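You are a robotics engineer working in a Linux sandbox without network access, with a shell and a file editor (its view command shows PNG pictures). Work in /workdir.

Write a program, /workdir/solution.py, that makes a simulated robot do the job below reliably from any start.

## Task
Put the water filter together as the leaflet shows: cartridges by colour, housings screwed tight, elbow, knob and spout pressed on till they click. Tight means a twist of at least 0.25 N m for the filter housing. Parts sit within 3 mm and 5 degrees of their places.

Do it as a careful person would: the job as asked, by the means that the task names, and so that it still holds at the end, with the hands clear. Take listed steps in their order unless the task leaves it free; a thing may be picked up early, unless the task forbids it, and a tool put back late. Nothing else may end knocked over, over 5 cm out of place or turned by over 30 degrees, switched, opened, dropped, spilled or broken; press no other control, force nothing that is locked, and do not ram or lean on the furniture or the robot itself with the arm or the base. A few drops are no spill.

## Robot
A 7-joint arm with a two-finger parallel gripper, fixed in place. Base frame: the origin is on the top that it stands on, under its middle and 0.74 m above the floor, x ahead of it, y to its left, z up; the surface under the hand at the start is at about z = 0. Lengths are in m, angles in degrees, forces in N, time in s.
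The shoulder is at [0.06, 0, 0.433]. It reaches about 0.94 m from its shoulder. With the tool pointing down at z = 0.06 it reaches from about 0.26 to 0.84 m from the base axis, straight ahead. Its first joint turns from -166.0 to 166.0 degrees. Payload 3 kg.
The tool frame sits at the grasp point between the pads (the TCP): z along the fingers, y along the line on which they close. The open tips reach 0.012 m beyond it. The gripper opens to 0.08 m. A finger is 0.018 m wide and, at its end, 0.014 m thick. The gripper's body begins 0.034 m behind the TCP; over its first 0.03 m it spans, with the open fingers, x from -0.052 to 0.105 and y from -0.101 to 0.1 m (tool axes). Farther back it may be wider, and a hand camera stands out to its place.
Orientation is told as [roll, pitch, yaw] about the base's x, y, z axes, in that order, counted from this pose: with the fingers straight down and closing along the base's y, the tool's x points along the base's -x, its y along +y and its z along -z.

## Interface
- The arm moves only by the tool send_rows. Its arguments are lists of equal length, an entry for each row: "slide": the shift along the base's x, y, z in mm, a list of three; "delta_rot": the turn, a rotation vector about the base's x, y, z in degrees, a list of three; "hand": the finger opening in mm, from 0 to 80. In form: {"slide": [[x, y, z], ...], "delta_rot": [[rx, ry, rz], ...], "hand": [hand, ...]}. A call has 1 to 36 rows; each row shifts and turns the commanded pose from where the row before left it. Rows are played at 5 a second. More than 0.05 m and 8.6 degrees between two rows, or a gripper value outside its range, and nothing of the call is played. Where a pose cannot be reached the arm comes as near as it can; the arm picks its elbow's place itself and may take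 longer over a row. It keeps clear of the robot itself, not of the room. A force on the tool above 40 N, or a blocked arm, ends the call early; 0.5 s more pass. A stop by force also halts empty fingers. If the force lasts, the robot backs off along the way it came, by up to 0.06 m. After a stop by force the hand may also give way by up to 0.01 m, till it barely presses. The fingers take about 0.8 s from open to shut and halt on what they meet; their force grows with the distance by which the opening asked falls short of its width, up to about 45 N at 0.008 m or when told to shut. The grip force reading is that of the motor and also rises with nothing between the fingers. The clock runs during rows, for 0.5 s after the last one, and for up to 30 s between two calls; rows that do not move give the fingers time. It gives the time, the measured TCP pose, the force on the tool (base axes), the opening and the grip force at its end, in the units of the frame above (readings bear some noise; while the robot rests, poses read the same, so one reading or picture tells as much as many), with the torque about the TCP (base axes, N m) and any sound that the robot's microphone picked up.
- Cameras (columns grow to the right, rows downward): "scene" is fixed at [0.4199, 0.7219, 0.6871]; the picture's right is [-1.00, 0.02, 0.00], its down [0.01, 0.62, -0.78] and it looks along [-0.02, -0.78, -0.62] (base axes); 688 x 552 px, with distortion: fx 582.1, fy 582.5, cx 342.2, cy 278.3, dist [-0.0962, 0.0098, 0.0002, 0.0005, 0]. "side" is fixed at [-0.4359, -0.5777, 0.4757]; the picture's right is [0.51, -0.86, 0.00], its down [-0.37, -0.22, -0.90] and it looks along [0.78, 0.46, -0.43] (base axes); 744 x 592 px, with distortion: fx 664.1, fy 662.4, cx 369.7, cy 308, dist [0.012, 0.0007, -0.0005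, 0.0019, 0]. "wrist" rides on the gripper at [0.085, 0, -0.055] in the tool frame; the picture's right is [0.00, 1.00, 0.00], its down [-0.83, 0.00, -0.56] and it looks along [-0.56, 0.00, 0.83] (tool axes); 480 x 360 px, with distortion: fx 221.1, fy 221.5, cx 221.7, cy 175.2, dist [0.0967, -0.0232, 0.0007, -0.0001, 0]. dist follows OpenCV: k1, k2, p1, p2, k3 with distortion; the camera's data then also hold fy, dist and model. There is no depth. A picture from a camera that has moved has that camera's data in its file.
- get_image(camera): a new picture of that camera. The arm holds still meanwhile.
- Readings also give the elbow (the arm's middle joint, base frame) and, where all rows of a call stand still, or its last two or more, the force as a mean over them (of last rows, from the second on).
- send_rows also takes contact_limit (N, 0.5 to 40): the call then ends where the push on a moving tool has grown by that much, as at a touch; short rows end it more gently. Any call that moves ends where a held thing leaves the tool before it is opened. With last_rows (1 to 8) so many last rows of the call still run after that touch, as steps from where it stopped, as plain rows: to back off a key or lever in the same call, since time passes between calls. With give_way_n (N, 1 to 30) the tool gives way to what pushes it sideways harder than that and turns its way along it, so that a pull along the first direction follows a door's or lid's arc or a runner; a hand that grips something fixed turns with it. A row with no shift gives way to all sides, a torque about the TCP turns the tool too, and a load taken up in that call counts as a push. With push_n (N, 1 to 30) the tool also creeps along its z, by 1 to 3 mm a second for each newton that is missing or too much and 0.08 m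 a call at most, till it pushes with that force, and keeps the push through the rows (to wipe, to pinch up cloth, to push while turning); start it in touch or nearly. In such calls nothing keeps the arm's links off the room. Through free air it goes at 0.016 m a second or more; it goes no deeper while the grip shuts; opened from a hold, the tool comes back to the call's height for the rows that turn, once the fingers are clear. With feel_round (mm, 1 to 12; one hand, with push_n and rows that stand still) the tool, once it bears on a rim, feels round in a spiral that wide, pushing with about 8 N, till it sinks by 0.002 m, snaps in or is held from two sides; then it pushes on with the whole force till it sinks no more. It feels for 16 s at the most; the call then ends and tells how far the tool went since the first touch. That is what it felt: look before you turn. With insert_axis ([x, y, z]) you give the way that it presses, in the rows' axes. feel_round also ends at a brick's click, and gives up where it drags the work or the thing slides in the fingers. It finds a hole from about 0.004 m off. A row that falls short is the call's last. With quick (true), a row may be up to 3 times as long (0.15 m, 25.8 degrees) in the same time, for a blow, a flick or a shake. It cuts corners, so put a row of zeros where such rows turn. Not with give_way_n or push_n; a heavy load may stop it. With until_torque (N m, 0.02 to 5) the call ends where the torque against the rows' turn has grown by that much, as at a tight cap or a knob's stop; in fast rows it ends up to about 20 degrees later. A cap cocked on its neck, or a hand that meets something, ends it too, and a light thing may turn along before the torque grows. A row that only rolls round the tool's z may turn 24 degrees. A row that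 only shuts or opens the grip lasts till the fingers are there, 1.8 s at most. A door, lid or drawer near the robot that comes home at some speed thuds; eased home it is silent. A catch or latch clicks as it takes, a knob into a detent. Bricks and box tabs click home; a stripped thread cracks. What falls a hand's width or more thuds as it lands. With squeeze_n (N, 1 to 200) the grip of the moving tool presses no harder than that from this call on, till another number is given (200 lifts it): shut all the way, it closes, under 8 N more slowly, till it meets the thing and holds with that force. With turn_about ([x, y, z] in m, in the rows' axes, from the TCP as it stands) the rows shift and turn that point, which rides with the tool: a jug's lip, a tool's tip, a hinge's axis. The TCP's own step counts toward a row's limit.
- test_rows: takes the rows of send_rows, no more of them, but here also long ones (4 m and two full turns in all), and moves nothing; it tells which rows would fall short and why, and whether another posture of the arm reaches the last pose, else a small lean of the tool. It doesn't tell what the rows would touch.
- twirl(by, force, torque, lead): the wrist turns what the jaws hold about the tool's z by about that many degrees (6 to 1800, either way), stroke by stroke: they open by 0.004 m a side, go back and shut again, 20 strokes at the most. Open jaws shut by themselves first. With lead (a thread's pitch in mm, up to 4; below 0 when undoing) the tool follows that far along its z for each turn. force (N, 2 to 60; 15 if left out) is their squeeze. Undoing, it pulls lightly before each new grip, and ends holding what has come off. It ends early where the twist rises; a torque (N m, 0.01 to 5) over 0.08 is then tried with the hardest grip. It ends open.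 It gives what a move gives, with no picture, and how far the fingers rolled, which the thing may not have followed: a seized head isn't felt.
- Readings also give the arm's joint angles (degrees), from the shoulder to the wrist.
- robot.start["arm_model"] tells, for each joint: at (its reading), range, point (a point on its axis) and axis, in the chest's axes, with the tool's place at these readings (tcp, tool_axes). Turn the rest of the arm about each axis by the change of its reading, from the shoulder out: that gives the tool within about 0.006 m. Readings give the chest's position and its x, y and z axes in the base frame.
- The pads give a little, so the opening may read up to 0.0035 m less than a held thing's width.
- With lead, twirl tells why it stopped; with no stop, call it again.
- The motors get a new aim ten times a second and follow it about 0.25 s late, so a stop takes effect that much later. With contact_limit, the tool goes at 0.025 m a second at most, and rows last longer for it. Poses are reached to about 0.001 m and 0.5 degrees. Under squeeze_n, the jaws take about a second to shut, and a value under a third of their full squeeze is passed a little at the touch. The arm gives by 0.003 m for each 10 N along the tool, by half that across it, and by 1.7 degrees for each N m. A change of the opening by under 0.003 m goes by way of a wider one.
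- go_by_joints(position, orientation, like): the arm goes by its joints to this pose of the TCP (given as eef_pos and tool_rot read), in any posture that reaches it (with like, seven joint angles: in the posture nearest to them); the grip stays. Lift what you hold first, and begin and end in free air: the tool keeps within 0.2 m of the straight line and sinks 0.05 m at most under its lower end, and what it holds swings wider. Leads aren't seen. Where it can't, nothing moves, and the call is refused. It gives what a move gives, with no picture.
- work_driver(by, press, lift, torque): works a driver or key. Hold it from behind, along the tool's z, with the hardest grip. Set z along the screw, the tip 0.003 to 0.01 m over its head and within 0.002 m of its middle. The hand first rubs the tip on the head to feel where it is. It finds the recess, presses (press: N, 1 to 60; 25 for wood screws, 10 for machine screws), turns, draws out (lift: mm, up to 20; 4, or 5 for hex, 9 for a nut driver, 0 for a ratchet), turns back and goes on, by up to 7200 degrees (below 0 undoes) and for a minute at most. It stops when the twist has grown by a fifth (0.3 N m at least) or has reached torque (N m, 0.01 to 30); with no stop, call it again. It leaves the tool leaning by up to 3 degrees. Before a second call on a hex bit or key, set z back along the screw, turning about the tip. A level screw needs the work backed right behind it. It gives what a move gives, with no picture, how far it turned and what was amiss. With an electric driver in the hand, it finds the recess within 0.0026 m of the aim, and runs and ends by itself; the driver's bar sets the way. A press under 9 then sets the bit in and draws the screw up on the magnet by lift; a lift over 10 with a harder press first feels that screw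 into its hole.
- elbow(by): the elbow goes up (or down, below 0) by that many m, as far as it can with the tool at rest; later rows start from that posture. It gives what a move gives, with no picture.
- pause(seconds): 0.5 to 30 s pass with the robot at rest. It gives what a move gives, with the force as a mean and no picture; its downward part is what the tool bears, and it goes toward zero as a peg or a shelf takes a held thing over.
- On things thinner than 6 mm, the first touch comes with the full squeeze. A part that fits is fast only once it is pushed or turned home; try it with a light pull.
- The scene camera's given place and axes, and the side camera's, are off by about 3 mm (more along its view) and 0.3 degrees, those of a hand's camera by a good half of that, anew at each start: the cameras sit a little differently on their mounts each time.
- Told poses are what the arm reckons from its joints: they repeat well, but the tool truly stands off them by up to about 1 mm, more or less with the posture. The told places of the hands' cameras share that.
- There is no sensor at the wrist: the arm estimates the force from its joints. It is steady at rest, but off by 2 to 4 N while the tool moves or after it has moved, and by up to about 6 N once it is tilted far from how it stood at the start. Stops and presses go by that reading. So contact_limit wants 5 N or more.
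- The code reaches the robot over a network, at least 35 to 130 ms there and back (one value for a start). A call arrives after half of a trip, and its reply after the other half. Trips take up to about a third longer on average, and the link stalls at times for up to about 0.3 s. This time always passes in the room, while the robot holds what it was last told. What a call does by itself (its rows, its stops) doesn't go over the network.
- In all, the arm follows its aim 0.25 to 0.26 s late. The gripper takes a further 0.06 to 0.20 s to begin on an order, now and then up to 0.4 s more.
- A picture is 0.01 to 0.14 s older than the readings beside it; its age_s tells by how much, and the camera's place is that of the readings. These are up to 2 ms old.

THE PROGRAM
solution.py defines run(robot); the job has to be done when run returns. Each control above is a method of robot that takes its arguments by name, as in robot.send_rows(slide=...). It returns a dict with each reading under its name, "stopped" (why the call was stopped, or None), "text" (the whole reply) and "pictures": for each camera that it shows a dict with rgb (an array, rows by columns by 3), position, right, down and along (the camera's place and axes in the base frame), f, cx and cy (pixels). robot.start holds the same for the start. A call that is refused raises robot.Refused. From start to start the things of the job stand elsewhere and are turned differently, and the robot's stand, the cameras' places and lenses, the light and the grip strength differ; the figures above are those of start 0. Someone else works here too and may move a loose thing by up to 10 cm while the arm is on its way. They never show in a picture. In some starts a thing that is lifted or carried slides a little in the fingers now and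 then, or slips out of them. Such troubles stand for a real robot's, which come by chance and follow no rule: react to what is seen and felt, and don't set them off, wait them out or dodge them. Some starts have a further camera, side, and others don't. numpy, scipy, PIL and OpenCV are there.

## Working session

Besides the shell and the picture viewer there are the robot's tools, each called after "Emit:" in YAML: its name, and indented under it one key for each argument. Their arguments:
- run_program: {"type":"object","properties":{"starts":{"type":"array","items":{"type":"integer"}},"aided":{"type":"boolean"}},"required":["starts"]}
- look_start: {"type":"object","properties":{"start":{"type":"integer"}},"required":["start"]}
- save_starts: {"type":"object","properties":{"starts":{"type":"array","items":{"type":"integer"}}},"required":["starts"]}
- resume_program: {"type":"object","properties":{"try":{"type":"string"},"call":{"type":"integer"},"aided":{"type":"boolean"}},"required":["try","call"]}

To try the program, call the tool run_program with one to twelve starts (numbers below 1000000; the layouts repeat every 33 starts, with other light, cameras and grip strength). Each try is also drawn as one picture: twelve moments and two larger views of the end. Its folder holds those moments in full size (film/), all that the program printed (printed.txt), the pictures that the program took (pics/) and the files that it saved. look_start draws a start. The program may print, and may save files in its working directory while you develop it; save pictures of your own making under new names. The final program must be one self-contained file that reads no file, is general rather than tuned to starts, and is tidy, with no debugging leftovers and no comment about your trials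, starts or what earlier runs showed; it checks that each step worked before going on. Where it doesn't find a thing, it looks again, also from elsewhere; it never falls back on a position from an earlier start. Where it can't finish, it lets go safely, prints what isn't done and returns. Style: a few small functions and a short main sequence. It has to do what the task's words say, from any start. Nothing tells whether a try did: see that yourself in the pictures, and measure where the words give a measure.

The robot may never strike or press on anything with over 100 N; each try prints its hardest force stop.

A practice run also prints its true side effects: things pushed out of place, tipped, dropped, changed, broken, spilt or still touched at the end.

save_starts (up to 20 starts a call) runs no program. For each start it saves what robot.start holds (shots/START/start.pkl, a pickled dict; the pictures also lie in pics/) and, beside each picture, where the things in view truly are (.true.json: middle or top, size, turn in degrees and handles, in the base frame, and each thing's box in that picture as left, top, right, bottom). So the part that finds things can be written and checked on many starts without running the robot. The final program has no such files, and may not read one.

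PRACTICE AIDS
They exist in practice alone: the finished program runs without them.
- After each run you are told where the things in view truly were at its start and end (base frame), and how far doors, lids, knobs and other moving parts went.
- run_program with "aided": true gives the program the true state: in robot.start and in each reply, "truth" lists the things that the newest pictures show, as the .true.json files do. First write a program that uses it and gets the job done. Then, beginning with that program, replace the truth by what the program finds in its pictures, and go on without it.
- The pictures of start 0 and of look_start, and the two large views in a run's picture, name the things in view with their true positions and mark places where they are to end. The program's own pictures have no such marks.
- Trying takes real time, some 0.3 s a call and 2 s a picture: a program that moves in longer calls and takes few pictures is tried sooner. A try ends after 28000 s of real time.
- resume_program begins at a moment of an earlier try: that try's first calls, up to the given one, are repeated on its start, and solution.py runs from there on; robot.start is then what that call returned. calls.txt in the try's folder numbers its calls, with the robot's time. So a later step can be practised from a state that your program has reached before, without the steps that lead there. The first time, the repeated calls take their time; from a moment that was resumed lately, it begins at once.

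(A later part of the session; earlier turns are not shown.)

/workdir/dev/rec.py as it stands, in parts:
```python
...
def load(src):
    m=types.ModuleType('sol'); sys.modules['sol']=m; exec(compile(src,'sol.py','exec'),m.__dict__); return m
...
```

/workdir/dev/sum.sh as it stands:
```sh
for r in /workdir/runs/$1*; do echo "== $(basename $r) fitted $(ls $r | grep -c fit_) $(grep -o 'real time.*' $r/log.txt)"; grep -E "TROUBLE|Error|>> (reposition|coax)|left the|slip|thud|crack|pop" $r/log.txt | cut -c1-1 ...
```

```bash
cd /workdir; grep -h PEG runs/026*/log.txt; bash dev/sum.sh 026 | cut -c1-120 | grep -v "dropped on purpose" | head -120; cat dev/vd.py
```

```text
 396.0 PEG False light width 13.60 tool lean 10 lean 0 true tilt 0
 444.9 PEG False light width 13.40 tool lean 5 lean 0 true tilt 0
 500.7 PEG True light width 13.20 tool lean 40 lean 0 true tilt 0
 592.8 PEG False light width 13.60 tool lean 10 lean 0 true tilt 0
 671.2 PEG True light width 13.20 tool lean 23 lean 45 true tilt 43
 745.7 PEG True light width 13.00 tool lean 4 lean 2 true tilt 180
1021.2 PEG True light width 12.10 tool lean 5 lean 0 true tilt 180
1177.8 PEG False light width 13.40 tool lean 17 lean 35 true tilt 42
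 323.6 PEG False light width 13.40 tool lean 2 lean 2 true tilt 1
 371.1 PEG False light width 13.60 tool lean 15 lean 0 true tilt 0
 412.9 PEG False light width 13.40 tool lean 5 lean 0 true tilt 0
 489.0 PEG False light width 13.40 tool lean 5 lean 0 true tilt 0
 365.4 PEG False light width 13.70 tool lean 10 lean 0 true tilt 1
 416.3 PEG False light width 13.70 tool lean 5 lean 0 true tilt 1
 461.5 PEG True light width 12.30 tool lean 15 lean 45 true tilt 132
 526.0 PEG True light width 12.00 tool lean 19 lean 45 true tilt 132
 586.2 PEG False light width 13.70 tool lean 10 lean 45 true tilt 42
 644.2 PEG False light width 13.70 tool lean 35 lean 0 true tilt 1
 705.5 PEG True light width 12.70 tool lean 5 lean 0 true tilt 180
    try: exec("import os,re\nseed=int(abs(robot.start['eef_pos'][0])*1e4+abs(robot.start['eef_pos'][1])*1e4)\nm=re.search(r'start(\\d+)',os.getcwd()); st.log('cwd',os.getcwd())\ndice=np.random.default_rng(seed)\ngroup=(int(m.group(1)) if m else seed)%2\nS.STEPS[:]=S.STEPS[3:9] if group else S.STEPS[12:]\nst.most=30; st.limit=2700\ntodo={}\npick0,lower0,hop0,fit0,peg0=S.pick,S.lower,S.Arm.hop,S.fit,S.is_peg\ndef drop(cell):\n    todo.clear(); st.log('DROP',cell.held.kind.name,S.P(cell.arm.tool))\n    o=cell.arm.width+12\n    cell.arm.grip(o); cell.arm.grip(0); raise S.Trouble('dropped on purpose')\ndone=set()\ndef fit(cell,kind,seat):\n    n=len(cell.fitted)\n    if n not in done and kind in (STOPPER,SCREEN,ELBOW,KNOB):\n        done.add(n); todo['mode']=dice.choice(['pick','hop','hop','hop','seat'])\n    return fit0(cell,kind,seat)\ndef pick(cell,*a):\n    pick0(cell,*a)\n    if cell.held and todo.get('mode')=='pick': drop(cell)\ndef hop(arm,goal):\n    hop0(arm,goal)\n    if st.cell.held and todo.get('mode')=='hop': drop(st.cell)\ndef lower(cell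,*a):\n    if todo.get('mode')=='seat': drop(cell)\n    return lower0(cell,*a)\ndef peg(cell,thing,width):\n    r=peg0(cell,thing,width)\n    if thing.kind is STOPPER and width<14:\n        cell.arm.grip(12)\n        T=[t for t in st.truth or () if 'stopper' in t['name']]\n        t=min(T,key=lambda t:length(np.array(t['centre'])*1000-thing.middle),default=None)\n        st.log('PEG',r,'light width %.2f'%cell.arm.width,'tool lean %.0f'%(180-lean(cell.arm.tool)),'lean %.0f'%lean(thing.pose),'true tilt',t and t['tilt'])\n    return r\nS.pick,S.lower,S.Arm.hop,S.fit,S.is_peg=pick,lower,hop,fit,peg\ncell=S.Cell(R)\nS.achieve(cell,S.make_room)\nfor kind,seat in list(S.STEPS):\n    try: S.achieve(cell,S.fit,kind,seat)\n    except S.Trouble as e:\n        st.log('GAVE UP',kind.name); print('gave up',kind.name); S.give_up(cell); cell.fitted.append(S.Thing(kind,seat))\n        if cell.focus in cell.loose: cell.loose.remove(cell.focus)\n        cell.focus=None\n",dict(S.__dict__,S=S,R=R,st=st,robot=robot,pickle=pickle))
 416.3 PEG False light width 13.30 tool lean 10 lean 0 true tilt 0
 470.4 PEG True light width 13.30 tool lean 4 lean 1 true tilt 0
 553.2 PEG False light width 25.80 tool lean 12 lean 45 true tilt 132
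 603.1 PEG False light width 13.60 tool lean 10 lean 0 true tilt 2
 646.4 PEG True light width 13.30 tool lean 14 lean 39 true tilt 42
1192.8 PEG True light width 13.30 tool lean 10 lean 0 true tilt 0
1627.0 PEG True light width 13.30 tool lean 20 lean 45 true tilt 43
1688.9 PEG True light width 12.90 tool lean 9 lean 45 true tilt 132
    try: exec("import os,re\nseed=int(abs(robot.start['eef_pos'][0])*1e4+abs(robot.start['eef_pos'][1])*1e4)\nm=re.search(r'start(\\d+)',os.getcwd()); st.log('cwd',os.getcwd())\ndice=np.random.default_rng(seed)\ngroup=(int(m.group(1)) if m else seed)%2\nS.STEPS[:]=S.STEPS[3:9] if group else S.STEPS[12:]\nst.most=30; st.limit=2700\ntodo={}\npick0,lower0,hop0,fit0,peg0=S.pick,S.lower,S.Arm.hop,S.fit,S.is_peg\ndef drop(cell):\n    todo.clear(); st.log('DROP',cell.held.kind.name,S.P(cell.arm.tool))\n    o=cell.arm.width+12\n    cell.arm.grip(o); cell.arm.grip(0); raise S.Trouble('dropped on purpose')\ndone=set()\ndef fit(cell,kind,seat):\n    n=len(cell.fitted)\n    if n not in done and kind in (STOPPER,SCREEN,ELBOW,KNOB):\n        done.add(n); todo['mode']=dice.choice(['pick','hop','hop','hop','seat'])\n    return fit0(cell,kind,seat)\ndef pick(cell,*a):\n    pick0(cell,*a)\n    if cell.held and todo.get('mode')=='pick': drop(cell)\ndef hop(arm,goal):\n    hop0(arm,goal)\n    if st.cell.held and todo.get('mode')=='hop': drop(st.cell)\ndef lower(cell,*a):\n    if todo.get('mode')=='seat': drop(cell)\n    return lower0(cell,*a)\ndef peg(cell,thing,width):\n    r=peg0(cell,thing,width)\n    if thing.kind is STOPPER and width<14:\n        cell.arm.grip(12)\n        T=[t for t in st.truth or () if 'stopper' in t['name']]\n        t=min(T,key=lambda t:length(np.array(t['centre'])*1000-thing.middle),default=None)\n        st.log('PEG',r,'light width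 %.2f'%cell.arm.width,'tool lean %.0f'%(180-lean(cell.arm.tool)),'lean %.0f'%lean(thing.pose),'true tilt',t and t['tilt'])\n    return r\nS.pick,S.lower,S.Arm.hop,S.fit,S.is_peg=pick,lower,hop,fit,peg\ncell=S.Cell(R)\nS.achieve(cell,S.make_room)\nfor kind,seat in list(S.STEPS):\n    try: S.achieve(cell,S.fit,kind,seat)\n    except S.Trouble as e:\n        st.log('GAVE UP',kind.name); print('gave up',kind.name); S.give_up(cell); cell.fitted.append(S.Thing(kind,seat))\n        if cell.focus in cell.loose: cell.loose.remove(cell.focus)\n        cell.focus=None\n",dict(S.__dict__,S=S,R=R,st=st,robot=robot,pickle=pickle))
 166.4 PEG False light width 12.70 tool lean 20 lean 0 true tilt 0
 297.1 PEG False light width 13.50 tool lean 20 lean 0 true tilt 1
 728.0 PEG False light width 13.50 tool lean 10 lean 0 true tilt 0
 782.6 PEG True light width 13.30 tool lean 20 lean 0 true tilt 0
1169.9 PEG False light width 13.50 tool lean 20 lean 0 true tilt 0
1217.4 PEG True light width 12.70 tool lean 7 lean 45 true tilt 132
1280.8 PEG True light width 12.70 tool lean 5 lean 0 true tilt 179
1375.7 PEG True light width 12.50 tool lean 11 lean 44 true tilt 132
1446.5 PEG False light width 13.50 tool lean 9 lean 41 true tilt 42
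    try: exec("import os,re\nseed=int(abs(robot.start['eef_pos'][0])*1e4+abs(robot.start['eef_pos'][1])*1e4)\nm=re.search(r'start(\\d+)',os.getcwd()); st.log('cwd',os.getcwd())\ndice=np.random.default_rng(seed)\ngroup=(int(m.group(1)) if m else seed)%2\nS.STEPS[:]=S.STEPS[3:9] if group else S.STEPS[12:]\nst.most=30; st.limit=2700\ntodo={}\npick0,lower0,hop0,fit0,peg0=S.pick,S.lower,S.Arm.hop,S.fit,S.is_peg\ndef drop(cell):\n    todo.clear(); st.log('DROP',cell.held.kind.name,S.P(cell.arm.tool))\n    o=cell.arm.width+12\n    cell.arm.grip(o); cell.arm.grip(0); raise S.Trouble('dropped on purpose')\ndone=set()\ndef fit(cell,kind,seat):\n    n=len(cell.fitted)\n    if n not in done and kind in (STOPPER,SCREEN,ELBOW,KNOB):\n        done.add(n); todo['mode']=dice.choice(['pick','hop','hop','hop','seat'])\n    return fit0(cell,kind,seat)\ndef pick(cell,*a):\n    pick0(cell,*a)\n    if cell.held and todo.get('mode')=='pick': drop(cell)\ndef hop(arm,goal):\n    hop0(arm,goal)\n    if st.cell.held and todo.get('mode')=='hop': drop(st.cell)\ndef lower(cell,*a):\n    if todo.get('mode')=='seat': drop(cell)\n    return lower0(cell,*a)\ndef peg(cell,thing,width):\n    r=peg0(cell,thing,width)\n    if thing.kind is STOPPER and width<14:\n        cell.arm.grip(12)\n        T=[t for t in st.truth or () if 'stopper' in t['name']]\n        t=min(T,key=lambda t:length(np.array(t['centre'])*1000-thing.middle),default=None)\n        st.log('PEG',r,'light width %.2f'%cell.arm.width,'tool lean %.0f'%(180-lean(cell.arm.tool)),'lean %.0f'%lean(thing.pose),'true tilt',t and t['tilt'])\n    return r\nS.pick,S.lower,S.Arm.hop,S.fit,S.is_peg=pick,lower,hop,fit,peg\ncell=S.Cell(R)\nS.achieve(cell,S.make_room)\nfor kind,seat in list(S.STEPS):\n    try: S.achieve(cell,S.fit,kind,seat)\n    except S.Trouble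 as e:\n        st.log('GAVE UP',kind.name); print('gave up',kind.name); S.give_up(cell); cell.fitted.append(S.Thing(kind,seat))\n        if cell.focus in cell.loose: cell.loose.remove(cell.focus)\n        cell.focus=None\n",dict(S.__dict__,S=S,R=R,st=st,robot=robot,pickle=pickle))
 324.2 PEG False light width 13.30 tool lean 25 lean 0 true tilt 0
 378.0 PEG False light width 13.50 tool lean 5 lean 0 true tilt 0
 422.9 PEG False light width 13.70 tool lean 3 lean 3 true tilt 1
 469.6 PEG False light width 13.70 tool lean 5 lean 2 true tilt 2
 513.3 PEG False light width 13.70 tool lean 15 lean 0 true tilt 0
 559.9 PEG False light width 13.70 tool lean 7 lean 2 true tilt 1
== 026_start135 fitted 6 real time 1835 cpu 232
 215.0 >> reposition  <housing 151.9 469.3 -0.3 lean 0.1 yaw 7.3 L0.60>   -> <housing 40.3 519.9 0.1 lean 0.2 yaw 19.9 L
 552.6 #358 send 0.0 0.0 0.0 n1 | p 350.5 439.1 107.1 r 11 -29 -98 F -1 1 -1 w 42.7 heard: thud
 626.0 TROUBLE the stopper is not where it was
 745.7 #489 send 0.0 0.0 0.0 n1 | p 424.2 349.9 27.9 r 2 4 12 F 0 0 -0 w 13.0 stopped in row 1: the held thing left the 
 769.7 TROUBLE the hand was stopped: stopped in row 3: the arm was blocked (forearm on something outside); the commanded
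1072.3 >> reposition  <stopper 425.0 350.6 23.4 lean 0.0 yaw -171.6 L0.64>  -> <stopper 365.6 389.7 20.6 lean 105.0 yaw 
1122.0 >> reposition  <stopper 361.2 397.1 20.8 lean 42.9 yaw -190.5 L0.00>  -> <stopper 366.0 390.9 13.1 lean 75.0 yaw 
1133.9 TROUBLE the stopper is not where it was
== 026_start136 fitted 3 real time 2543 cpu 454
 214.4 TROUBLE the hand fell short
 324.0 TROUBLE the elbow is not where it was
 608.0 TROUBLE go_by_joints was refused: it found no way there; nothing moved
 690.3 TROUBLE the elbow is not where it was
 953.1 TROUBLE go_by_joints was refused: it found no way there; nothing moved
1041.6 TROUBLE the grip missed the elbow
1104.3 >> reposition  <elbow 453.0 577.5 35.6 lean 0.1 yaw -82.7 L0.55>  -> <elbow 405.9 289.6 36.1 lean 0.1 yaw -142.5 
1143.4 >> reposition  <elbow 406.7 291.7 35.4 lean 0.1 yaw -146.2 L0.00>  -> <elbow 428.6 315.2 24.3 lean 104.9 yaw -29.
1176.5 >> reposition  <elbow 427.9 324.8 16.0 lean 90.0 yaw -117.3 L0.00>  -> <elbow 420.4 304.7 4.1 lean 15.2 yaw -169.
1254.2 TROUBLE go_by_joints was refused: it found no way there; nothing moved
1268.2 #784 send 0.0 0.0 0.0 n1 | p 74.0 390.0 721.7 r -5 -30 -96 F -0 1 -0 w 39.0 heard: thud, thud
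1312.0 TROUBLE there is no way to grip the knob
1326.6 TROUBLE there is no way to grip the knob
1522.3 TROUBLE there is no way to grip the knob
1543.3 TROUBLE there is no way to grip the knob
1558.5 TROUBLE there is no way to grip the knob
1575.6 TROUBLE there is no way to grip the knob
1575.6 TROUBLE too many attempts have failed
== 026_start137 fitted 5 real time 1543 cpu 239
 330.3 #223 send 0.0 0.0 0.0 n1 | p 117.9 498.6 215.1 r 2 -0 17 F -0 0 1 w 24.8 heard: thud
 425.1 #293 send 0.0 0.0 0.0 n1 | p 262.4 380.8 252.4 r 0 -5 -124 F -1 -0 -0 w 24.8 heard: thud
 523.2 TROUBLE there is no way to grip the stopper
 562.1 TROUBLE there is no way to grip the stopper
 596.9 TROUBLE there is no way to grip the stopper
 803.9 TROUBLE there is no way to grip the stopper
 839.1 TROUBLE there is no way to grip the stopper
 874.3 TROUBLE there is no way to grip the stopper
 908.7 TROUBLE there is no way to grip the stopper
 908.7 TROUBLE too many attempts have failed
== 026_start138 fitted 3 real time 1588 cpu 259
 155.3 #93 send 0.0 0.0 0.0 n1 | p 470.8 -79.2 493.3 r 0 0 144 F 0 -1 -1 w 23.8 heard: thud
 295.6 TROUBLE there is no way to grip the elbow
 328.3 TROUBLE there is no way to grip the elbow
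 589.4 TROUBLE there is no way to grip the elbow
 622.0 TROUBLE there is no way to grip the elbow
 654.8 TROUBLE there is no way to grip the elbow
 707.1 TROUBLE there is no way to grip the elbow
 707.1 TROUBLE too many attempts have failed
 738.9 #439 send 0.0 0.0 0.0 n1 | p 288.1 33.9 107.8 r 0 10 31 F 1 0 -1 w 38.9 heard: thud
 800.7 TROUBLE something is in the fingers' way
== 026_start139 fitted 5 real time 2701 cpu 405
 373.7 #250 send 0.0 0.0 0.0 n1 | p 149.9 -459.1 381.2 r 2 10 -77 F -0 -0 0 w 25.2 heard: thud, thud
 568.2 >> reposition  <stopper 115.3 -404.8 20.8 lean 45.0 yaw -203.4 L0.50>  -> <stopper 119.9 -309.9 8.5 lean 59.9 yaw
 655.4 #454 send 0.0 0.0 0.0 n1 | p 445.1 200.7 242.7 r -0 35 17 F -2 1 1 w 25.0 heard: thud
 756.5 >> reposition  <stopper 480.9 244.7 23.4 lean 0.0 yaw -168.2 L0.58>  -> <stopper 407.2 405.0 21.4 lean 44.8 yaw 5
 792.9 >> reposition  <stopper 410.6 403.7 20.9 lean 45.1 yaw -156.0 L0.00>  -> <stopper 394.0 410.4 16.2 lean 89.7 yaw 
 801.3 TROUBLE the stopper is not where it was
1022.9 TROUBLE go_by_joints was refused: it found no way there; nothing moved
1170.7 TROUBLE no stopper was found
1344.4 TROUBLE go_by_joints was refused: it found no way there; nothing moved
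1468.2 TROUBLE no stopper was found
1653.5 TROUBLE go_by_joints was refused: it found no way there; nothing moved
1791.1 TROUBLE no stopper was found
    if time.time()-st.t0>st.limit: raise RuntimeError('dev time')
RuntimeError: dev time
== 026_start140 fitted 3 real time 2254 cpu 350
 280.3 TROUBLE there is no way to grip the elbow
 309.8 TROUBLE there is no way to grip the elbow
 553.8 TROUBLE there is no way to grip the elbow
 585.6 TROUBLE there is no way to grip the elbow
 616.6 TROUBLE there is no way to grip the elbow
 644.7 TROUBLE there is no way to grip the elbow
 644.7 TROUBLE too many attempts have failed
 685.8 #409 send 0.0 0.0 0.0 n1 | p 423.0 4.1 140.9 r 0 25 -22 F -1 0 -1 w 38.8 heard: thud
 848.9 TROUBLE the knob does not go in
 941.0 >> reposition  <knob 444.7 -44.3 19.7 lean 0.0 yaw 48.5 L0.68>  -> <knob 539.6 -229.1 17.1 lean 104.9 yaw -92.3 L
 980.1 >> reposition  <knob 541.6 -244.0 13.6 lean 90.9 yaw -267.5 L0.00>  -> <knob 539.9 -226.6 9.0 lean 45.1 yaw 89.8 
1032.2 TROUBLE the spout is not where it was
1245.9 TROUBLE go_by_joints was refused: it found no way there; nothing moved
== 026_start141 fitted 4 real time 2701 cpu 379
 174.5 >> reposition  <black cartridge 361.2 241.6 -0.3 lean 0.2 yaw -11.8 L0.86>   -> <black cartridge 39.5 340.9 1.2 l
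 212.4 >> reposition  <white cartridge 333.2 318.7 0.0 lean 0.1 yaw -9.9 L0.70>   -> <white cartridge 300.4 521.4 1.1 le
 525.5 >> reposition  <stopper 353.5 346.0 166.8 lean 1.3 yaw -260.8 L0.71>  -> <stopper 149.2 355.0 9.5 lean 59.9 yaw -
 553.2 #376 send 0.0 0.0 0.0 n1 | p 129.0 364.1 26.4 r -7 10 146 F 0 0 -1 w 25.8 stopped in row 1: the held thing left t
 612.5 #418 send 0.0 0.0 0.0 n1 | p 378.2 -271.1 494.0 r 0 0 7 F -1 -0 -3 w 25.2 heard: thud
 698.8 >> reposition  <stopper 198.4 -262.4 21.4 lean 40.1 yaw -157.4 L0.46>  -> <stopper 150.4 355.2 17.0 lean 90.3 yaw
 711.2 TROUBLE the stopper is not where it was
 969.4 TROUBLE go_by_joints was refused: it found no way there; nothing moved
1234.7 >> reposition  <stopper 370.6 -316.7 23.1 lean 0.0 yaw -188.9 L0.73>  -> <stopper 385.8 -350.4 18.4 lean 104.9 ya
1243.8 TROUBLE the stopper is not where it was
1447.7 TROUBLE go_by_joints was refused: it found no way there; nothing moved
1670.0 >> reposition  <stopper 390.6 -332.6 20.7 lean 44.9 yaw -205.2 L0.59>  -> <stopper 379.4 -350.4 8.1 lean 60.2 yaw
1726.2 #1097 send 0.1 0.3 -4.5 n1 | p 384.2 -342.0 40.0 r -1 -30 151 F 0 1 -1 w 0.0 stopped in row 1: the held thing lef
1726.2 TROUBLE the hand was stopped: stopped in row 1: the held thing left the tool; the commanded pose is now the measu
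    if time.time()-st.t0>st.limit: raise RuntimeError('dev time')
RuntimeError: dev time
== 026_start142 fitted 4 real time 1114 cpu 106
 184.2 >> reposition  <stopper 416.6 166.2 -0.3 lean 0.0 yaw -2.4 L0.70>   -> <stopper 460.4 -180.3 0.2 lean 0.3 yaw 0.4
 500.5 #348 send 0.0 0.0 0.0 n1 | p 219.8 -445.7 476.0 r -23 5 -32 F 2 0 1 w 39.0 heard: thud
 523.4 TROUBLE the knob is not where it was
== 026_start143 fitted 6 real time 2139 cpu 289
 540.4 TROUBLE go_by_joints was refused: it found no way there; nothing moved
1054.6 TROUBLE go_by_joints was refused: it found no way there; nothing moved
1245.5 #793 send 0.0 0.0 0.0 n1 | p 435.9 507.9 739.4 r 6 -11 42 F -1 -1 0 w 42.6 heard: thud, thud
1319.3 >> reposition  <stopper 512.4 591.2 23.4 lean 0.0 yaw -171.9 L0.66>  -> <stopper 234.0 530.3 18.5 lean 105.0 yaw 
1331.6 TROUBLE the stopper is not where it was
1423.6 >> reposition  <stopper 269.4 490.6 21.4 lean 45.0 yaw -217.8 L0.62>  -> <stopper 239.8 531.6 13.0 lean 74.7 yaw 
== 026_start144 fitted 1 real time 2700 cpu 504
 210.0 #130 send 0.0 0.0 0.0 n1 | p -4.5 376.8 165.1 r -0 -25 -113 F 0 -0 -1 w 23.5 heard: thud
 285.4 TROUBLE the elbow is not where it was
 341.5 #229 send 0.0 0.0 0.0 n1 | p -0.8 391.9 158.2 r 0 40 71 F 1 -1 -1 w 43.2 heard: thud
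 755.4 TROUBLE go_by_joints was refused: it found no way there; nothing moved
 877.3 TROUBLE no elbow was found
1383.9 TROUBLE there is no way to grip the elbow
1416.3 TROUBLE there is no way to grip the elbow
1445.1 TROUBLE there is no place to look from
1473.0 TROUBLE the elbow is not where it was
1473.0 TROUBLE too many attempts have failed
1512.6 #889 send 0.0 0.0 0.0 n1 | p 459.0 -126.0 493.6 r -0 0 -29 F 1 -1 -1 w 39.1 heard: thud
1513.8 #890 send 0.0 0.0 0.0 n1 | p 459.0 -126.0 493.6 r -0 0 -29 F 1 -1 -1 w 0.0 heard: thud, thud
import sys,glob,pickle,json,re,os
def source(): return ''.join(open(f).read() for f in sorted(glob.glob('/workdir/src/?_*.py')))
open('/workdir/dev/sol.py','w').write(source())
from sol import *
import sol
from lib import tile,save,truth
np.set_printoptions(precision=2,suppress=True,linewidth=170)
def old(run,pat,mount=None,opening=80):
    mount=np.eye(4) if mount is None else mount; V=[]
    for f in sorted(glob.glob(f'/workdir/runs/{run}/v_*.pkl')):
        if re.search(pat,f.split('/')[-1]):
            d=pickle.load(open(f,'rb')); T=shift(d['p']*1000); T[:3,:3]=d['Rt']
            v=View(d,T,opening,mount); v.raw=d['rgb']; v.truth=d.get('truth'); V.append(v)
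    return V
def draw(v,items,P,half,size=300,gain=1.3,others=()):
    P=np.array(P,float); e=place_of(v.pose); a=unit(P-e); D=length(P-e)
    u=unit(-v.pose[:3,0]+a*(a@v.pose[:3,0])); w=np.cross(a,u); g=(np.arange(size)+.5)/size*2*half-half
    px=v.project(P+g[None,:,None]*u+g[:,None,None]*w).astype(np.float32)
    im=cv2.convertScaleAbs(cv2.remap(getattr(v,'raw',v.rgb),px,None,cv2.INTER_CUBIC),alpha=gain); im[sample(v.open,px)<.5,1]//=2
    for k,(shape,pose) in enumerate(items):
        l,_,_,sh=v.outline(shape,pose,others); q=apply(pose,l[sh])-e; q=q*(D/(q@a))[:,None]
        for x,y in zip(q@u,q@w):
            x,y=int((x+half)/half/2*size),int((y+half)/half/2*size)
            if 0<=x<size-1 and 0<=y<size-1: im[y:y+2,x:x+2]=[(255,0,0),(0,255,0)][k%2]
    return im
def show(ims,cols): save('/workdir/tmp/a.png',tile(ims,cols))
def P6(T): return np.r_[T[:3,3],Rotation.from_matrix(T[:3,:3]).as_rotvec(degrees=True)]
def dims(make,p0,cases,reaches=(3,2,2,1.5,1.5,1.5),sig=2):
    """cases: (pose, views, spread); fits the shape's numbers"""
    names=list(p0); x0=np.array([p0[k] for k in names],float); x=x0.copy(); poses=[c[0] for c in cases]
    for reach in reaches:
        S=make(**dict(zip(names,x))); SS=[]
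        for i in range(len(x)):
            for h in(.01,-.01):
                s=make(**dict(zip(names,x+h*np.eye(len(x))[i])))
                if len(s.edges[0])==len(S.edges[0]): SS.append((s,h)); break
        J=[];r=[];w=[]; n=len(x)+6*len(cases)
        for c,(p,V,spread) in enumerate(cases):
            ax=shift(place_of(poses[c],S.middle))
            for v in V:
                l,px,nr,sh=v.outline(S,poses[c])
                if not sh.any(): continue
                o,cl=nearest_edges(v,px[sh],nr[sh],reach); j=np.zeros((len(px),n))
                for i,(s,h) in enumerate(SS): j[:,i]=((v.project(apply(poses[c],s.outline(apply(inverse(poses[c]),[place_of(v.pose)]))[0]))-px)*nr).sum(1)/h*sig
                for i in range(6): j[:,len(x)+6*c+i]=((v.project(apply(ax@twist(np.eye(6)[i]*.01*spread[i])@inverse(ax)@poses[c],l))-px)*nr).sum(1)/.01
                J.append(j[sh]);r.append(o);w.append(cl)
        J=np.vstack(J);r=np.concatenate(r);w=np.concatenate(w); st=np.zeros(n)
        for sc in(reach/2,reach/3,reach/4):
            W=J.T*(w/(1+((r-J@st)/sc)**2)); st=np.linalg.solve(W@J+np.eye(n),W@r-np.r_[(x-x0)/sig,np.zeros(n-len(x))])
        x+=st[:len(x)]*sig
        for c,(p,V,spread) in enumerate(cases):
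            ax=shift(place_of(poses[c],S.middle)); poses[c]=ax@twist(st[len(x)+6*c:][:6]*spread)@inverse(ax)@poses[c]
    print({k:round(float(a),1) for k,a in zip(names,x)},'res',np.median(np.abs(r[w>.3])).round(2),len(r))
    return dict(zip(names,x)),poses
def views(run,a=1,b=999,mount=None):
    V=[]; fs=sorted(glob.glob(f'/workdir/runs/{run}/w_*.pkl'))
    if mount is None: mount=pickle.load(open(fs[-1],'rb'))['mount']
    for f in fs:
        n=int(f[-7:-4])
        if a<=n<=b:
            d=pickle.load(open(f,'rb')); v=View(d,d['tool'],d['width'],mount); v.raw=d['rgb']; v.truth=d.get('truth'); v.n=n; v.width=d['width']; V.append(v)
    return V
KINDS={k.name:k for k in (*PARTS,BASE,MAT,LEAFLET,WALL,STAND,COLUMN)}
def state(run,name='survey_*'):
    d=pickle.load(open(sorted(glob.glob(f'/workdir/runs/{run}/{name}.pkl'),key=lambda s:(len(s),s))[0],'rb')); T=lambda t:t and Thing(KINDS[t[0]],t[1],t[2])
    c=Cell.__new__(Cell); c.balked=[]; c.tried=[]
    for k in('room','loose','fitted'): setattr(c,k,[T(t) for t in d[k]])
    for k in('base','mat','held'): setattr(c,k,T(d[k]))
    c.arm=type('A',(),dict(joints=d['joints'],mount=d['mount'],width=80,tool=forearm_and_tool(d['joints'])[1]))(); c.d=d
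    return c
def crops(V,P,half,n=4,size=220,items=(),gain=1.3): 
    return [draw(v,items,P,half,size,gain) for v in facing(V,np.array(P,float),count=n)]
```

```bash
cd /workdir/runs; grep -B8 -A3 "166.4 PEG" 026_start142/log.txt | cut -c1-170; for s in 136 137 138 140 144; do echo == $s; grep -B12 -m1 "no way to grip" 026_start$s/log.txt | grep ">>" | cut -c1-200 | tail -3; done; grep -h DROP 026*/log.txt | grep -v exec | awk '{print $3,$6}' | tr '\n' ';'
```

```text
 155.9 #88 go_b dq 1 | p 439.6 152.9 382.7 r 8 -6 -144 F -0 1 0 w 24.5
 159.0 #89 go_b dq 0 | p 463.7 167.4 251.8 r 11 1 109 F -1 -0 1 w 24.5
 162.1 #90 go_b dq 0 | p 446.4 165.0 108.8 r 0 20 -3 F 1 0 1 w 24.5
 162.1 #92 view 36
 163.4 #93 send -20.2 0.8 -56.3 n3 | p 426.4 165.8 52.4 r 0 20 -2 F 0 1 1 w 24.5
 163.4 #94 view 37
 165.4 #95 send -8.8 0.4 -23.4 n7 | p 417.4 166.4 29.4 r 0 20 -2 F 1 0 1 w 24.5
 166.4 #96 send 0.0 0.0 0.0 n1 | p 417.5 166.4 29.6 r 0 20 -2 F 1 0 1 w 12.7
 166.4 PEG False light width 12.70 tool lean 20 lean 0 true tilt 0
 167.3 #97 send 0.0 0.0 0.0 n1 | p 417.5 166.4 29.6 r 0 20 -2 F 1 0 2 w 12.3
 168.1 #98 send 0.0 0.0 12.0 n1 | p 416.6 165.7 41.3 r 0 20 -2 F 1 1 -0 w 12.3
 169.8 #99 send 24.8 -0.1 66.1 n6 | p 441.3 166.6 107.6 r 0 20 -2 F 0 -0 1 w 12.3
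== 136
1312.0 >> plan_grip  <knob -82.1 172.4 -2.6 lean 18.0 yaw -1.1 L0.47>  ->  (0s)
1312.0 >> plan_grip  <knob -82.1 172.4 -2.6 lean 18.0 yaw -1.1 L0.47>  ->  (0s)
1312.0 >> plan_grip  <knob -82.1 172.4 -2.6 lean 18.0 yaw -1.1 L0.47>   ->  (0s)
== 137
 523.2 >> plan_grip  <stopper 223.1 289.8 35.3 lean 45.0 yaw -64.8 L0.53>  ->  (2s)
 523.2 >> plan_grip  <stopper 223.1 289.8 35.3 lean 45.0 yaw -64.8 L0.53>  ->  (2s)
 523.2 >> plan_grip  <stopper 223.1 289.8 35.3 lean 45.0 yaw -64.8 L0.53>   ->  (1s)
== 138
 295.6 >> plan_grip  <elbow 168.2 -69.6 35.7 lean 0.0 yaw -8.0 L0.56>  ->  (0s)
 295.6 >> plan_grip  <elbow 168.2 -69.6 35.7 lean 0.0 yaw -8.0 L0.56>  ->  (0s)
 295.6 >> plan_grip  <elbow 168.2 -69.6 35.7 lean 0.0 yaw -8.0 L0.56>   ->  (0s)
== 140
 280.3 >> plan_grip  <elbow 411.0 358.9 35.7 lean 0.0 yaw -151.3 L0.55>  ->  (0s)
 280.3 >> plan_grip  <elbow 411.0 358.9 35.7 lean 0.0 yaw -151.3 L0.55>  ->  (0s)
 280.3 >> plan_grip  <elbow 411.0 358.9 35.7 lean 0.0 yaw -151.3 L0.55>   ->  (0s)
== 144
1383.9 >> plan_grip  <elbow -137.5 915.6 24.0 lean 90.0 yaw -147.2 L0.41>  ->  (0s)
1383.9 >> plan_grip  <elbow -137.5 915.6 24.0 lean 90.0 yaw -147.2 L0.41>  ->  (0s)
1383.9 >> plan_grip  <elbow -137.5 915.6 24.0 lean 90.0 yaw -147.2 L0.41>   ->  (1s)
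stopper 204.2;stopper 106.9;stopper 94.1;screen 123.4;elbow 172.9;knob 721.8;stopper 215.9;stopper 252.4;screen 493.4;elbow 101.5;knob 108.0;stopper 381.6;stopper 95.8;stopper 242.7;screen 169.0;elbow 173.8;knob 140.8;stopper 252.1;stopper 493.9;screen 167.0;elbow 110.6;knob 476.2;stopper 250.9;stopper 94.2;stopper 739.2;screen 165.2;elbow 157.8;knob 493.6;stopper 271.0;stopper 109.4;stopper 493.5;screen 430.0;elbow 184.6;knob 494.1;
```

```bash
cd /workdir/runs; awk '$1>=735 && $1<=775' 026_start135/log.txt | cut -c1-190 | grep -v "view"; echo; awk '$1>=780 && $1<=945' 026_start140/log.txt | grep -v "view\|refit_base\|   base\|go_b" | cut -c1-170 | awk 'NR<=30 || NR%4==0' | head -60
```

```text
 737.7 #482 send 0.0 0.0 0.0 n1 | p 414.0 359.2 134.2 r 0 9 -40 F 1 -0 -1 w 24.2
 739.8 #483 go_b dq 1 | p 430.5 349.6 112.1 r 1 4 12 F -0 -1 -0 w 24.2
 741.3 #486 send -4.2 0.7 -59.1 n3 | p 426.1 350.6 53.9 r 1 3 12 F -0 -2 -0 w 24.2
 743.5 #488 send -1.4 -0.0 -25.9 n7 | p 424.2 349.9 27.9 r 2 4 12 F 1 0 -0 w 24.2
 745.7 #489 send 0.0 0.0 0.0 n1 | p 424.2 349.9 27.9 r 2 4 12 F 0 0 -0 w 13.0 stopped in row 1: the held thing left the tool; 
 745.7 PEG True light width 13.00 tool lean 4 lean 2 true tilt 180
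 746.7 #490 send 0.0 0.0 0.0 n1 | p 424.2 349.9 27.8 r 2 4 12 F 0 0 -0 w 24.9
 748.3 #491 send 5.7 -1.6 84.8 n5 | p 429.6 348.4 113.2 r 2 3 12 F 1 -1 -2 w 24.9
 748.3 >> pick  <stopper 424.5 350.6 24.2 lean 2.1 yaw 62.1 L0.61> -0.2 0.2 27.6 lean 5.0 yaw -230.0 13.40 36.7 30.8 5.6 131.3 0.4 20.4 29.0  ->  (0s)
 749.8 #492 go_b dq 0 | p 410.9 350.9 135.3 r 0 9 -0 F 0 -1 -1 w 24.9
 751.2 #493 send 0.0 0.0 0.0 n1 | p 411.2 351.0 135.0 r 0 9 0 F 0 -1 -2 w 80.1
 755.4 #495 go_b dq 7 | p 436.7 345.9 293.7 r 0 8 137 F 0 -2 -2 w 80.1
 756.8 #496 go_b dq 3 | p 434.6 342.2 135.0 r 0 9 140 F 1 0 -0 w 80.1
 756.8 >> scrutinise  <stopper 424.5 350.6 24.2 lean 2.1 yaw 62.1 L0.61> -> <stopper 424.7 350.3 -0.3 lean 0.0 yaw 8.4 L0.66>  (2s)
 756.8 >> plan_grip  <stopper 424.7 350.3 23.4 lean 0.0 yaw -171.6 L0.61>  ->  (1s)
 756.8 >> free_spot  <stopper 424.7 350.3 23.4 lean 0.0 yaw -171.6 L0.61>  -> 360.0 400.0 0.0 lean 0.0 yaw 0.0 (0s)
 756.8 >> plan_grip  <stopper 424.7 350.3 23.4 lean 0.0 yaw -171.6 L0.61>  ->  (0s)
 756.8 >> plan_grip  <stopper 424.7 350.3 23.4 lean 0.0 yaw -171.6 L0.61>  ->  (1s)
 756.8 >> plan_grip  <stopper 424.7 350.3 23.4 lean 0.0 yaw -171.6 L0.61>  ->  (1s)
 756.8 >> plan_grip  <stopper 424.7 350.3 23.4 lean 0.0 yaw -171.6 L0.61>  ->  (1s)
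 756.8 >> plan_grip  <stopper 424.7 350.3 23.4 lean 0.0 yaw -171.6 L0.61>  ->  (1s)
 756.8 >> plan_grip  <stopper 424.7 350.3 23.4 lean 0.0 yaw -171.6 L0.61>  ->  (1s)
 756.8 >> plan_grip  <stopper 424.7 350.3 23.4 lean 0.0 yaw -171.6 L0.61>  ->  (1s)
 756.8 >> plan_grip  <stopper 424.7 350.3 23.4 lean 0.0 yaw -171.6 L0.61>  -> -3.2 -3.8 6.6 lean 45.0 yaw 50.0 31.60 97.6 49.4 -34.1 121.4 -27.9 36.2 -43.0 (1s)
 764.0 #498 send 0.0 0.0 0.0 n1 | p 434.6 342.2 135.1 r 0 9 140 F 0 1 -1 w 42.9
 765.9 #499 go_b dq 1 | p 442.7 340.8 297.2 r -0 10 136 F -0 0 -2 w 42.9
 768.1 #500 go_b dq 3 | p 376.2 393.3 76.6 r 0 45 138 F 1 -0 -2 w 42.9
 769.7 #503 send 31.7 -28.2 -42.0 n3 | p 397.1 376.4 51.2 r -0 45 138 F 0 -0 -1 w 42.9 the forearm leant on something, up to 28 N stopped in row 3: the arm was blocked (forearm on something 
 769.7 TROUBLE the hand was stopped: stopped in row 3: the arm was blocked (forearm on something outside); the commanded pose is now the measured one
 770.5 #504 send 0.0 0.0 0.0 n1 | p 397.1 376.4 51.2 r -0 45 138 F 0 -0 -1 w 42.9 the forearm leant on something, up to 14 N
 774.5 #505 send -44.5 39.2 59.5 n17 | p 352.1 415.1 109.9 r 0 45 138 F 1 1 -3 w 42.9 the forearm leant on something, up to 13 N
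 774.5 >> back_off  ->  (0s)

 780.5 #487 send 0.0 0.0 12.7 n1 | p 395.0 16.1 77.3 r -0 11 28 F -4 1 -2 w 27.4
 781.2 #488 send -2.5 -0.7 -4.6 n1 | p 392.5 15.9 72.5 r -0 11 28 F -2 -1 -0 w 27.4
 782.2 #489 send -0.1 -0.5 -3.8 n2 | p 392.7 15.5 68.8 r -0 11 28 F -3 1 -2 w 27.4
 783.7 #490 send -0.3 -0.1 -16.1 n9 | p 392.8 15.6 65.3 r -0 11 28 F -2 1 1 w 27.4 stopped in row 5: F changed by as much as was asked; the commanded pose now lies on the
 784.5 #491 send 0.0 0.0 12.4 n1 | p 392.2 15.4 76.6 r -0 11 28 F -3 -0 -2 w 27.4
 785.2 #492 send 4.4 2.1 -3.9 n1 | p 396.4 17.4 73.9 r -0 11 28 F -3 0 -0 w 27.4
 786.4 #493 send 0.1 0.2 -5.2 n3 | p 396.6 17.5 68.0 r -0 11 28 F -3 0 -2 w 27.4
 788.1 #494 send -0.1 0.1 -15.3 n8 | p 397.1 17.5 65.1 r -0 11 28 F -1 -0 0 w 27.4 stopped in row 5: F changed by as much as was asked; the commanded pose now lies on the
 788.8 #495 send 0.0 0.0 12.6 n1 | p 396.6 17.1 77.2 r -0 11 28 F -1 -0 -2 w 27.4
 789.6 #496 send -1.2 -2.4 -4.5 n1 | p 395.6 15.0 72.3 r -0 11 28 F -2 0 -1 w 27.4
 790.6 #497 send -0.2 -0.3 -3.6 n2 | p 395.5 14.9 69.6 r 0 11 28 F -1 0 -0 w 27.4
 792.2 #498 send -0.0 -0.3 -16.9 n9 | p 395.9 14.6 65.0 r 0 11 28 F -2 -1 2 w 27.4 stopped in row 5: F changed by as much as was asked; the commanded pose now lies on the
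 793.0 #499 send 0.0 0.0 12.7 n1 | p 395.4 14.6 77.6 r 0 11 28 F -2 -0 -2 w 27.4
 793.8 #500 send -1.8 3.7 -4.9 n1 | p 393.9 18.5 72.9 r -0 11 28 F -3 -0 -1 w 27.4
 794.9 #501 send -0.3 -0.2 -4.2 n3 | p 393.5 18.8 68.5 r -0 11 28 F -2 -0 -0 w 27.4
 796.5 #502 send 0.1 -0.5 -15.8 n8 | p 393.5 18.4 65.1 r -0 11 28 F -2 0 2 w 27.4 stopped in row 5: F changed by as much as was asked; the commanded pose now lies on the 
 797.2 #503 send 0.0 0.0 12.6 n1 | p 393.0 17.8 77.7 r -0 11 28 F -1 0 -1 w 27.4
 798.0 #504 send -2.6 -3.4 -5.0 n1 | p 390.6 14.7 72.0 r -0 11 28 F -2 0 -1 w 27.4
 799.0 #505 send -0.2 -0.3 -3.3 n2 | p 391.0 14.7 68.7 r -0 11 28 F -2 1 -1 w 27.4
 800.7 #506 send -0.6 -0.3 -16.0 n9 | p 391.3 14.7 64.9 r 0 11 28 F -1 0 1 w 27.4 stopped in row 6: F changed by as much as was asked; the commanded pose now lies on the 
 801.5 #507 send 0.0 0.0 12.8 n1 | p 389.8 14.2 77.3 r 0 11 28 F -2 -0 -1 w 27.4
 802.3 #508 send 8.8 4.4 -4.6 n1 | p 398.9 19.9 72.8 r 0 11 28 F -3 -0 -0 w 27.4
 803.5 #509 send -0.3 -1.3 -4.1 n3 | p 398.8 18.3 69.1 r -0 11 28 F -2 0 -1 w 27.4
 805.2 #510 send -0.3 0.4 -16.4 n9 | p 398.8 18.3 64.8 r -0 11 28 F -2 0 2 w 27.4 stopped in row 6: F changed by as much as was asked; the commanded pose now lies on the 
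 806.0 #511 send 0.0 0.0 12.9 n1 | p 398.3 18.3 77.3 r -0 11 28 F -1 -1 -2 w 27.4
 806.8 #512 send -4.9 -4.7 -4.6 n1 | p 394.0 13.3 73.0 r 0 11 28 F -2 0 -0 w 27.4
 807.9 #513 send -0.6 0.3 -4.3 n3 | p 393.4 13.9 68.7 r 0 11 28 F -2 0 -0 w 27.4
 809.4 #514 send 0.0 -0.3 -16.0 n9 | p 393.7 13.8 64.9 r 0 11 28 F -2 0 1 w 27.4 stopped in row 4: F changed by as much as was asked; the commanded pose now lies on the r
 810.2 #515 send 0.0 0.0 12.8 n1 | p 393.3 14.0 77.6 r 0 11 28 F -1 -0 -1 w 27.4
 810.9 #516 send -1.7 3.2 -4.9 n1 | p 391.4 16.1 72.4 r 0 11 28 F -3 -2 -1 w 27.4
 813.6 #518 send -0.2 -0.5 -16.6 n9 | p 392.0 17.6 65.0 r 0 11 28 F -2 1 1 w 27.4 stopped in row 6: F changed by as much as was asked; the commanded pose now lies on the 
 818.2 #522 send 0.3 -0.6 -16.2 n9 | p 398.2 16.6 64.8 r -0 11 28 F -2 -0 1 w 27.4 stopped in row 6: F changed by as much as was asked; the commanded pose now lies on the
 822.5 #526 send -0.4 1.0 -16.0 n9 | p 396.7 18.9 64.9 r 0 11 28 F -2 0 2 w 27.4 stopped in row 5: F changed by as much as was asked; the commanded pose now lies on the r
 826.5 #530 send -0.0 0.4 -15.8 n8 | p 392.3 12.4 65.1 r 0 11 27 F -2 -0 1 w 27.4 stopped in row 5: F changed by as much as was asked; the commanded pose now lies on the 
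 830.8 #534 send -0.6 -0.1 -16.2 n9 | p 390.5 16.5 64.6 r -0 11 28 F -1 -0 -0 w 27.4 stopped in row 6: F changed by as much as was asked; the commanded pose now lies on t
 835.0 #538 send -0.5 -0.4 -16.0 n9 | p 400.0 16.7 64.6 r 0 11 28 F -1 1 1 w 27.4 stopped in row 6: F changed by as much as was asked; the commanded pose now lies on the 
 839.2 #542 send -0.1 -0.4 -16.0 n9 | p 398.5 21.0 64.4 r -0 11 28 F -2 -1 1 w 27.4 stopped in row 6: F changed by as much as was asked; the commanded pose now lies on th
 843.6 #546 send 0.1 -0.2 -15.9 n8 | p 400.8 19.6 64.3 r 0 11 28 F -1 0 1 w 27.4 stopped in row 5: F changed by as much as was asked; the commanded pose now lies on the r
 847.9 #550 send -0.1 -0.4 -15.7 n8 | p 388.3 13.5 63.9 r 0 11 28 F -2 1 0 w 27.4 stopped in row 6: F changed by as much as was asked; the commanded pose now lies on the 
 851.2 #553 send 0.0 0.0 24.0 n5 | p 388.1 14.0 102.1 r 0 11 28 F -1 0 -2 w 27.4
 854.9 >> refit_held   ->  (0s)
 859.2 #561 send 0.4 0.1 -16.4 n9 | p 445.3 -45.5 22.7 r -0 11 66 F -1 2 -1 w 27.4 stopped in row 7: F changed by as much as was asked; the commanded pose now lies on the
 860.9 #564 send 0.3 0.1 -4.8 n1 | p 445.7 -46.0 30.0 r 0 13 66 F -1 0 -2 w 27.4
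 865.1 #568 send -0.6 -2.4 -4.9 n1 | p 445.5 -47.4 28.5 r -0 14 66 F -2 -0 -0 w 27.4
 869.2 #572 send 2.3 4.7 -5.5 n1 | p 447.1 -44.1 28.6 r -0 13 66 F -2 -0 -1 w 27.4
 873.4 #575 send 0.0 0.0 0.0 n1 | p 445.9 -43.2 17.5 r -0 13 66 F -2 1 -1 w 35.4
 875.7 >> back_off  ->  (1s)
 890.4       <spout 417.9 -229.7 13.8 lean 1.8 yaw 89.5 L0.54>
 890.4       <orange cartridge 222.4 358.5 0.1 lean 0.0 yaw -3.1 L0.76>
 890.4       <housing 520.9 446.0 0.0 lean 0.0 yaw 11.8 L0.57>
 890.4       <stopper 194.2 -346.9 -0.5 lean 1.9 yaw -118.5 L0.64>
 895.1 >> scrutinise  <knob 444.9 -44.3 19.8 lean 0.0 yaw -168.7 L0.68> -> <knob 444.8 -44.2 19.8 lean 0.0 yaw 48.4 L0.66>  (1s)
 895.1 >> plan_grip  <knob 444.8 -44.2 19.8 lean 0.0 yaw 48.4 L0.68>  ->  (1s)
 895.1 >> plan_grip  <knob 444.8 -44.2 19.8 lean 0.0 yaw 48.4 L0.68>  ->  (1s)
 911.6 #600 send 10.7 17.6 -56.8 n4 | p 438.3 -52.5 38.8 r 0 -20 58 F -0 -1 -2 w 37.7
 917.1 #605 send -12.7 -20.9 66.1 n6 | p 432.3 -68.4 94.5 r -0 -20 59 F -1 0 -3 w 26.9
 929.1 #613 send 0.0 58.5 -38.0 n4 | p 538.7 -225.5 50.0 r -0 47 -90 F 0 -1 -1 w 26.9
 931.4 #616 send 0.3 -1.2 -3.9 n3 | p 539.2 -225.7 31.8 r -0 54 -90 F -0 -0 -3 w 26.9
 934.4    held -10.3 1.6 4.3 lean 539.6 -229.0 21.9 lean 94.2 yaw -90.7
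 938.4 >> lower   ->  (0s)
```

```bash
cd /workdir/dev; export OMP_NUM_THREADS=1; cat > q30.py <<'E'
import sys,glob,pickle,numpy as np
run=sys.argv[1]; last={}
for f in sorted(glob.glob(f'/workdir/runs/{run}/w_*.pkl')):
    d=pickle.load(open(f,'rb'))
    for t in d.get('truth') or ():
        p=np.array(t['centre'])*1000; n=t['name']
        L=last.setdefault(n,[])
        if not any(np.linalg.norm(p-q)<3 for q in L):
            if int(f[-7:-4])>22: print(f[-7:-4],n,p.round(),t['tilt'])
            L.append(p)
E
python3 q30.py 026_start140 | head -30; echo; python3 q30.py 026_start141 | head -40
```

```text
039 filter base [356. 165.  32.] 0
045 inlet screen [298. 304.  52.] 0
056 inlet elbow [420. 365.  18.] 180
174 housing seal [ 259. -111.   15.] 9
174 housing seal [ 341. -110.   17.] 13
174 housing seal [ 425. -114.   17.] 14
174 swan neck spout [ 440. -185.  102.] 3
275 swan neck spout [433.  35. 220.] 1
276 swan neck spout [411.  26. 153.] 1
277 swan neck spout [413.  26. 123.] 0

038 black carbon cartridge [ 44. 352. 149.] 0
039 black carbon cartridge [ 41. 341.  76.] 1
040 black carbon cartridge [ 39. 340.  48.] 0
046 white sediment cartridge [294. 517. 149.] 0
047 white sediment cartridge [301. 521.  78.] 2
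048 white sediment cartridge [301. 521.  48.] 0
053 filter base [339. 251.  32.] 0
059 white sediment cartridge [348. 343. 194.] 0
060 white sediment cartridge [343. 338. 124.] 1
061 white sediment cartridge [344. 339.  96.] 0
067 black carbon cartridge [357. 264. 193.] 0
068 black carbon cartridge [352. 253. 125.] 0
069 black carbon cartridge [353. 253.  96.] 0
075 orange ceramic cartridge [366. 164. 194.] 0
076 orange ceramic cartridge [362. 167. 124.] 1
077 orange ceramic cartridge [362. 167.  96.] 0
083 cartridge stopper [354. 346. 156.] 0
096 cartridge stopper [174. 341.  92.] 120
097 cartridge stopper [138. 361.  36.] 116
098 cartridge stopper [140. 359.  13.] 132
102 cartridge stopper [377. 362. 224.] 177
103 cartridge stopper [344. 339. 167.] 178
104 cartridge stopper [344. 339. 145.] 180
110 cartridge stopper [ 205. -260.   12.] 42
110 inlet screen [ 269. -333.   10.] 71
123 cartridge stopper [184. 346.  94.] 92
124 cartridge stopper [139. 359.  38.] 92
125 cartridge stopper [139. 360.  16.] 90
225 cartridge stopper [ 408. -387.   87.] 75
226 cartridge stopper [ 381. -341.   34.] 73
227 cartridge stopper [ 384. -330.   12.] 43
309 cartridge stopper [ 380. -397.   78.] 118
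309 swan neck spout [ 382. -172.  103.] 3
311 cartridge stopper [ 380. -342.   13.] 132
319 cartridge stopper [ 410. -358.  100.] 57
320 cartridge stopper [ 436. -367.   13.] 132
```

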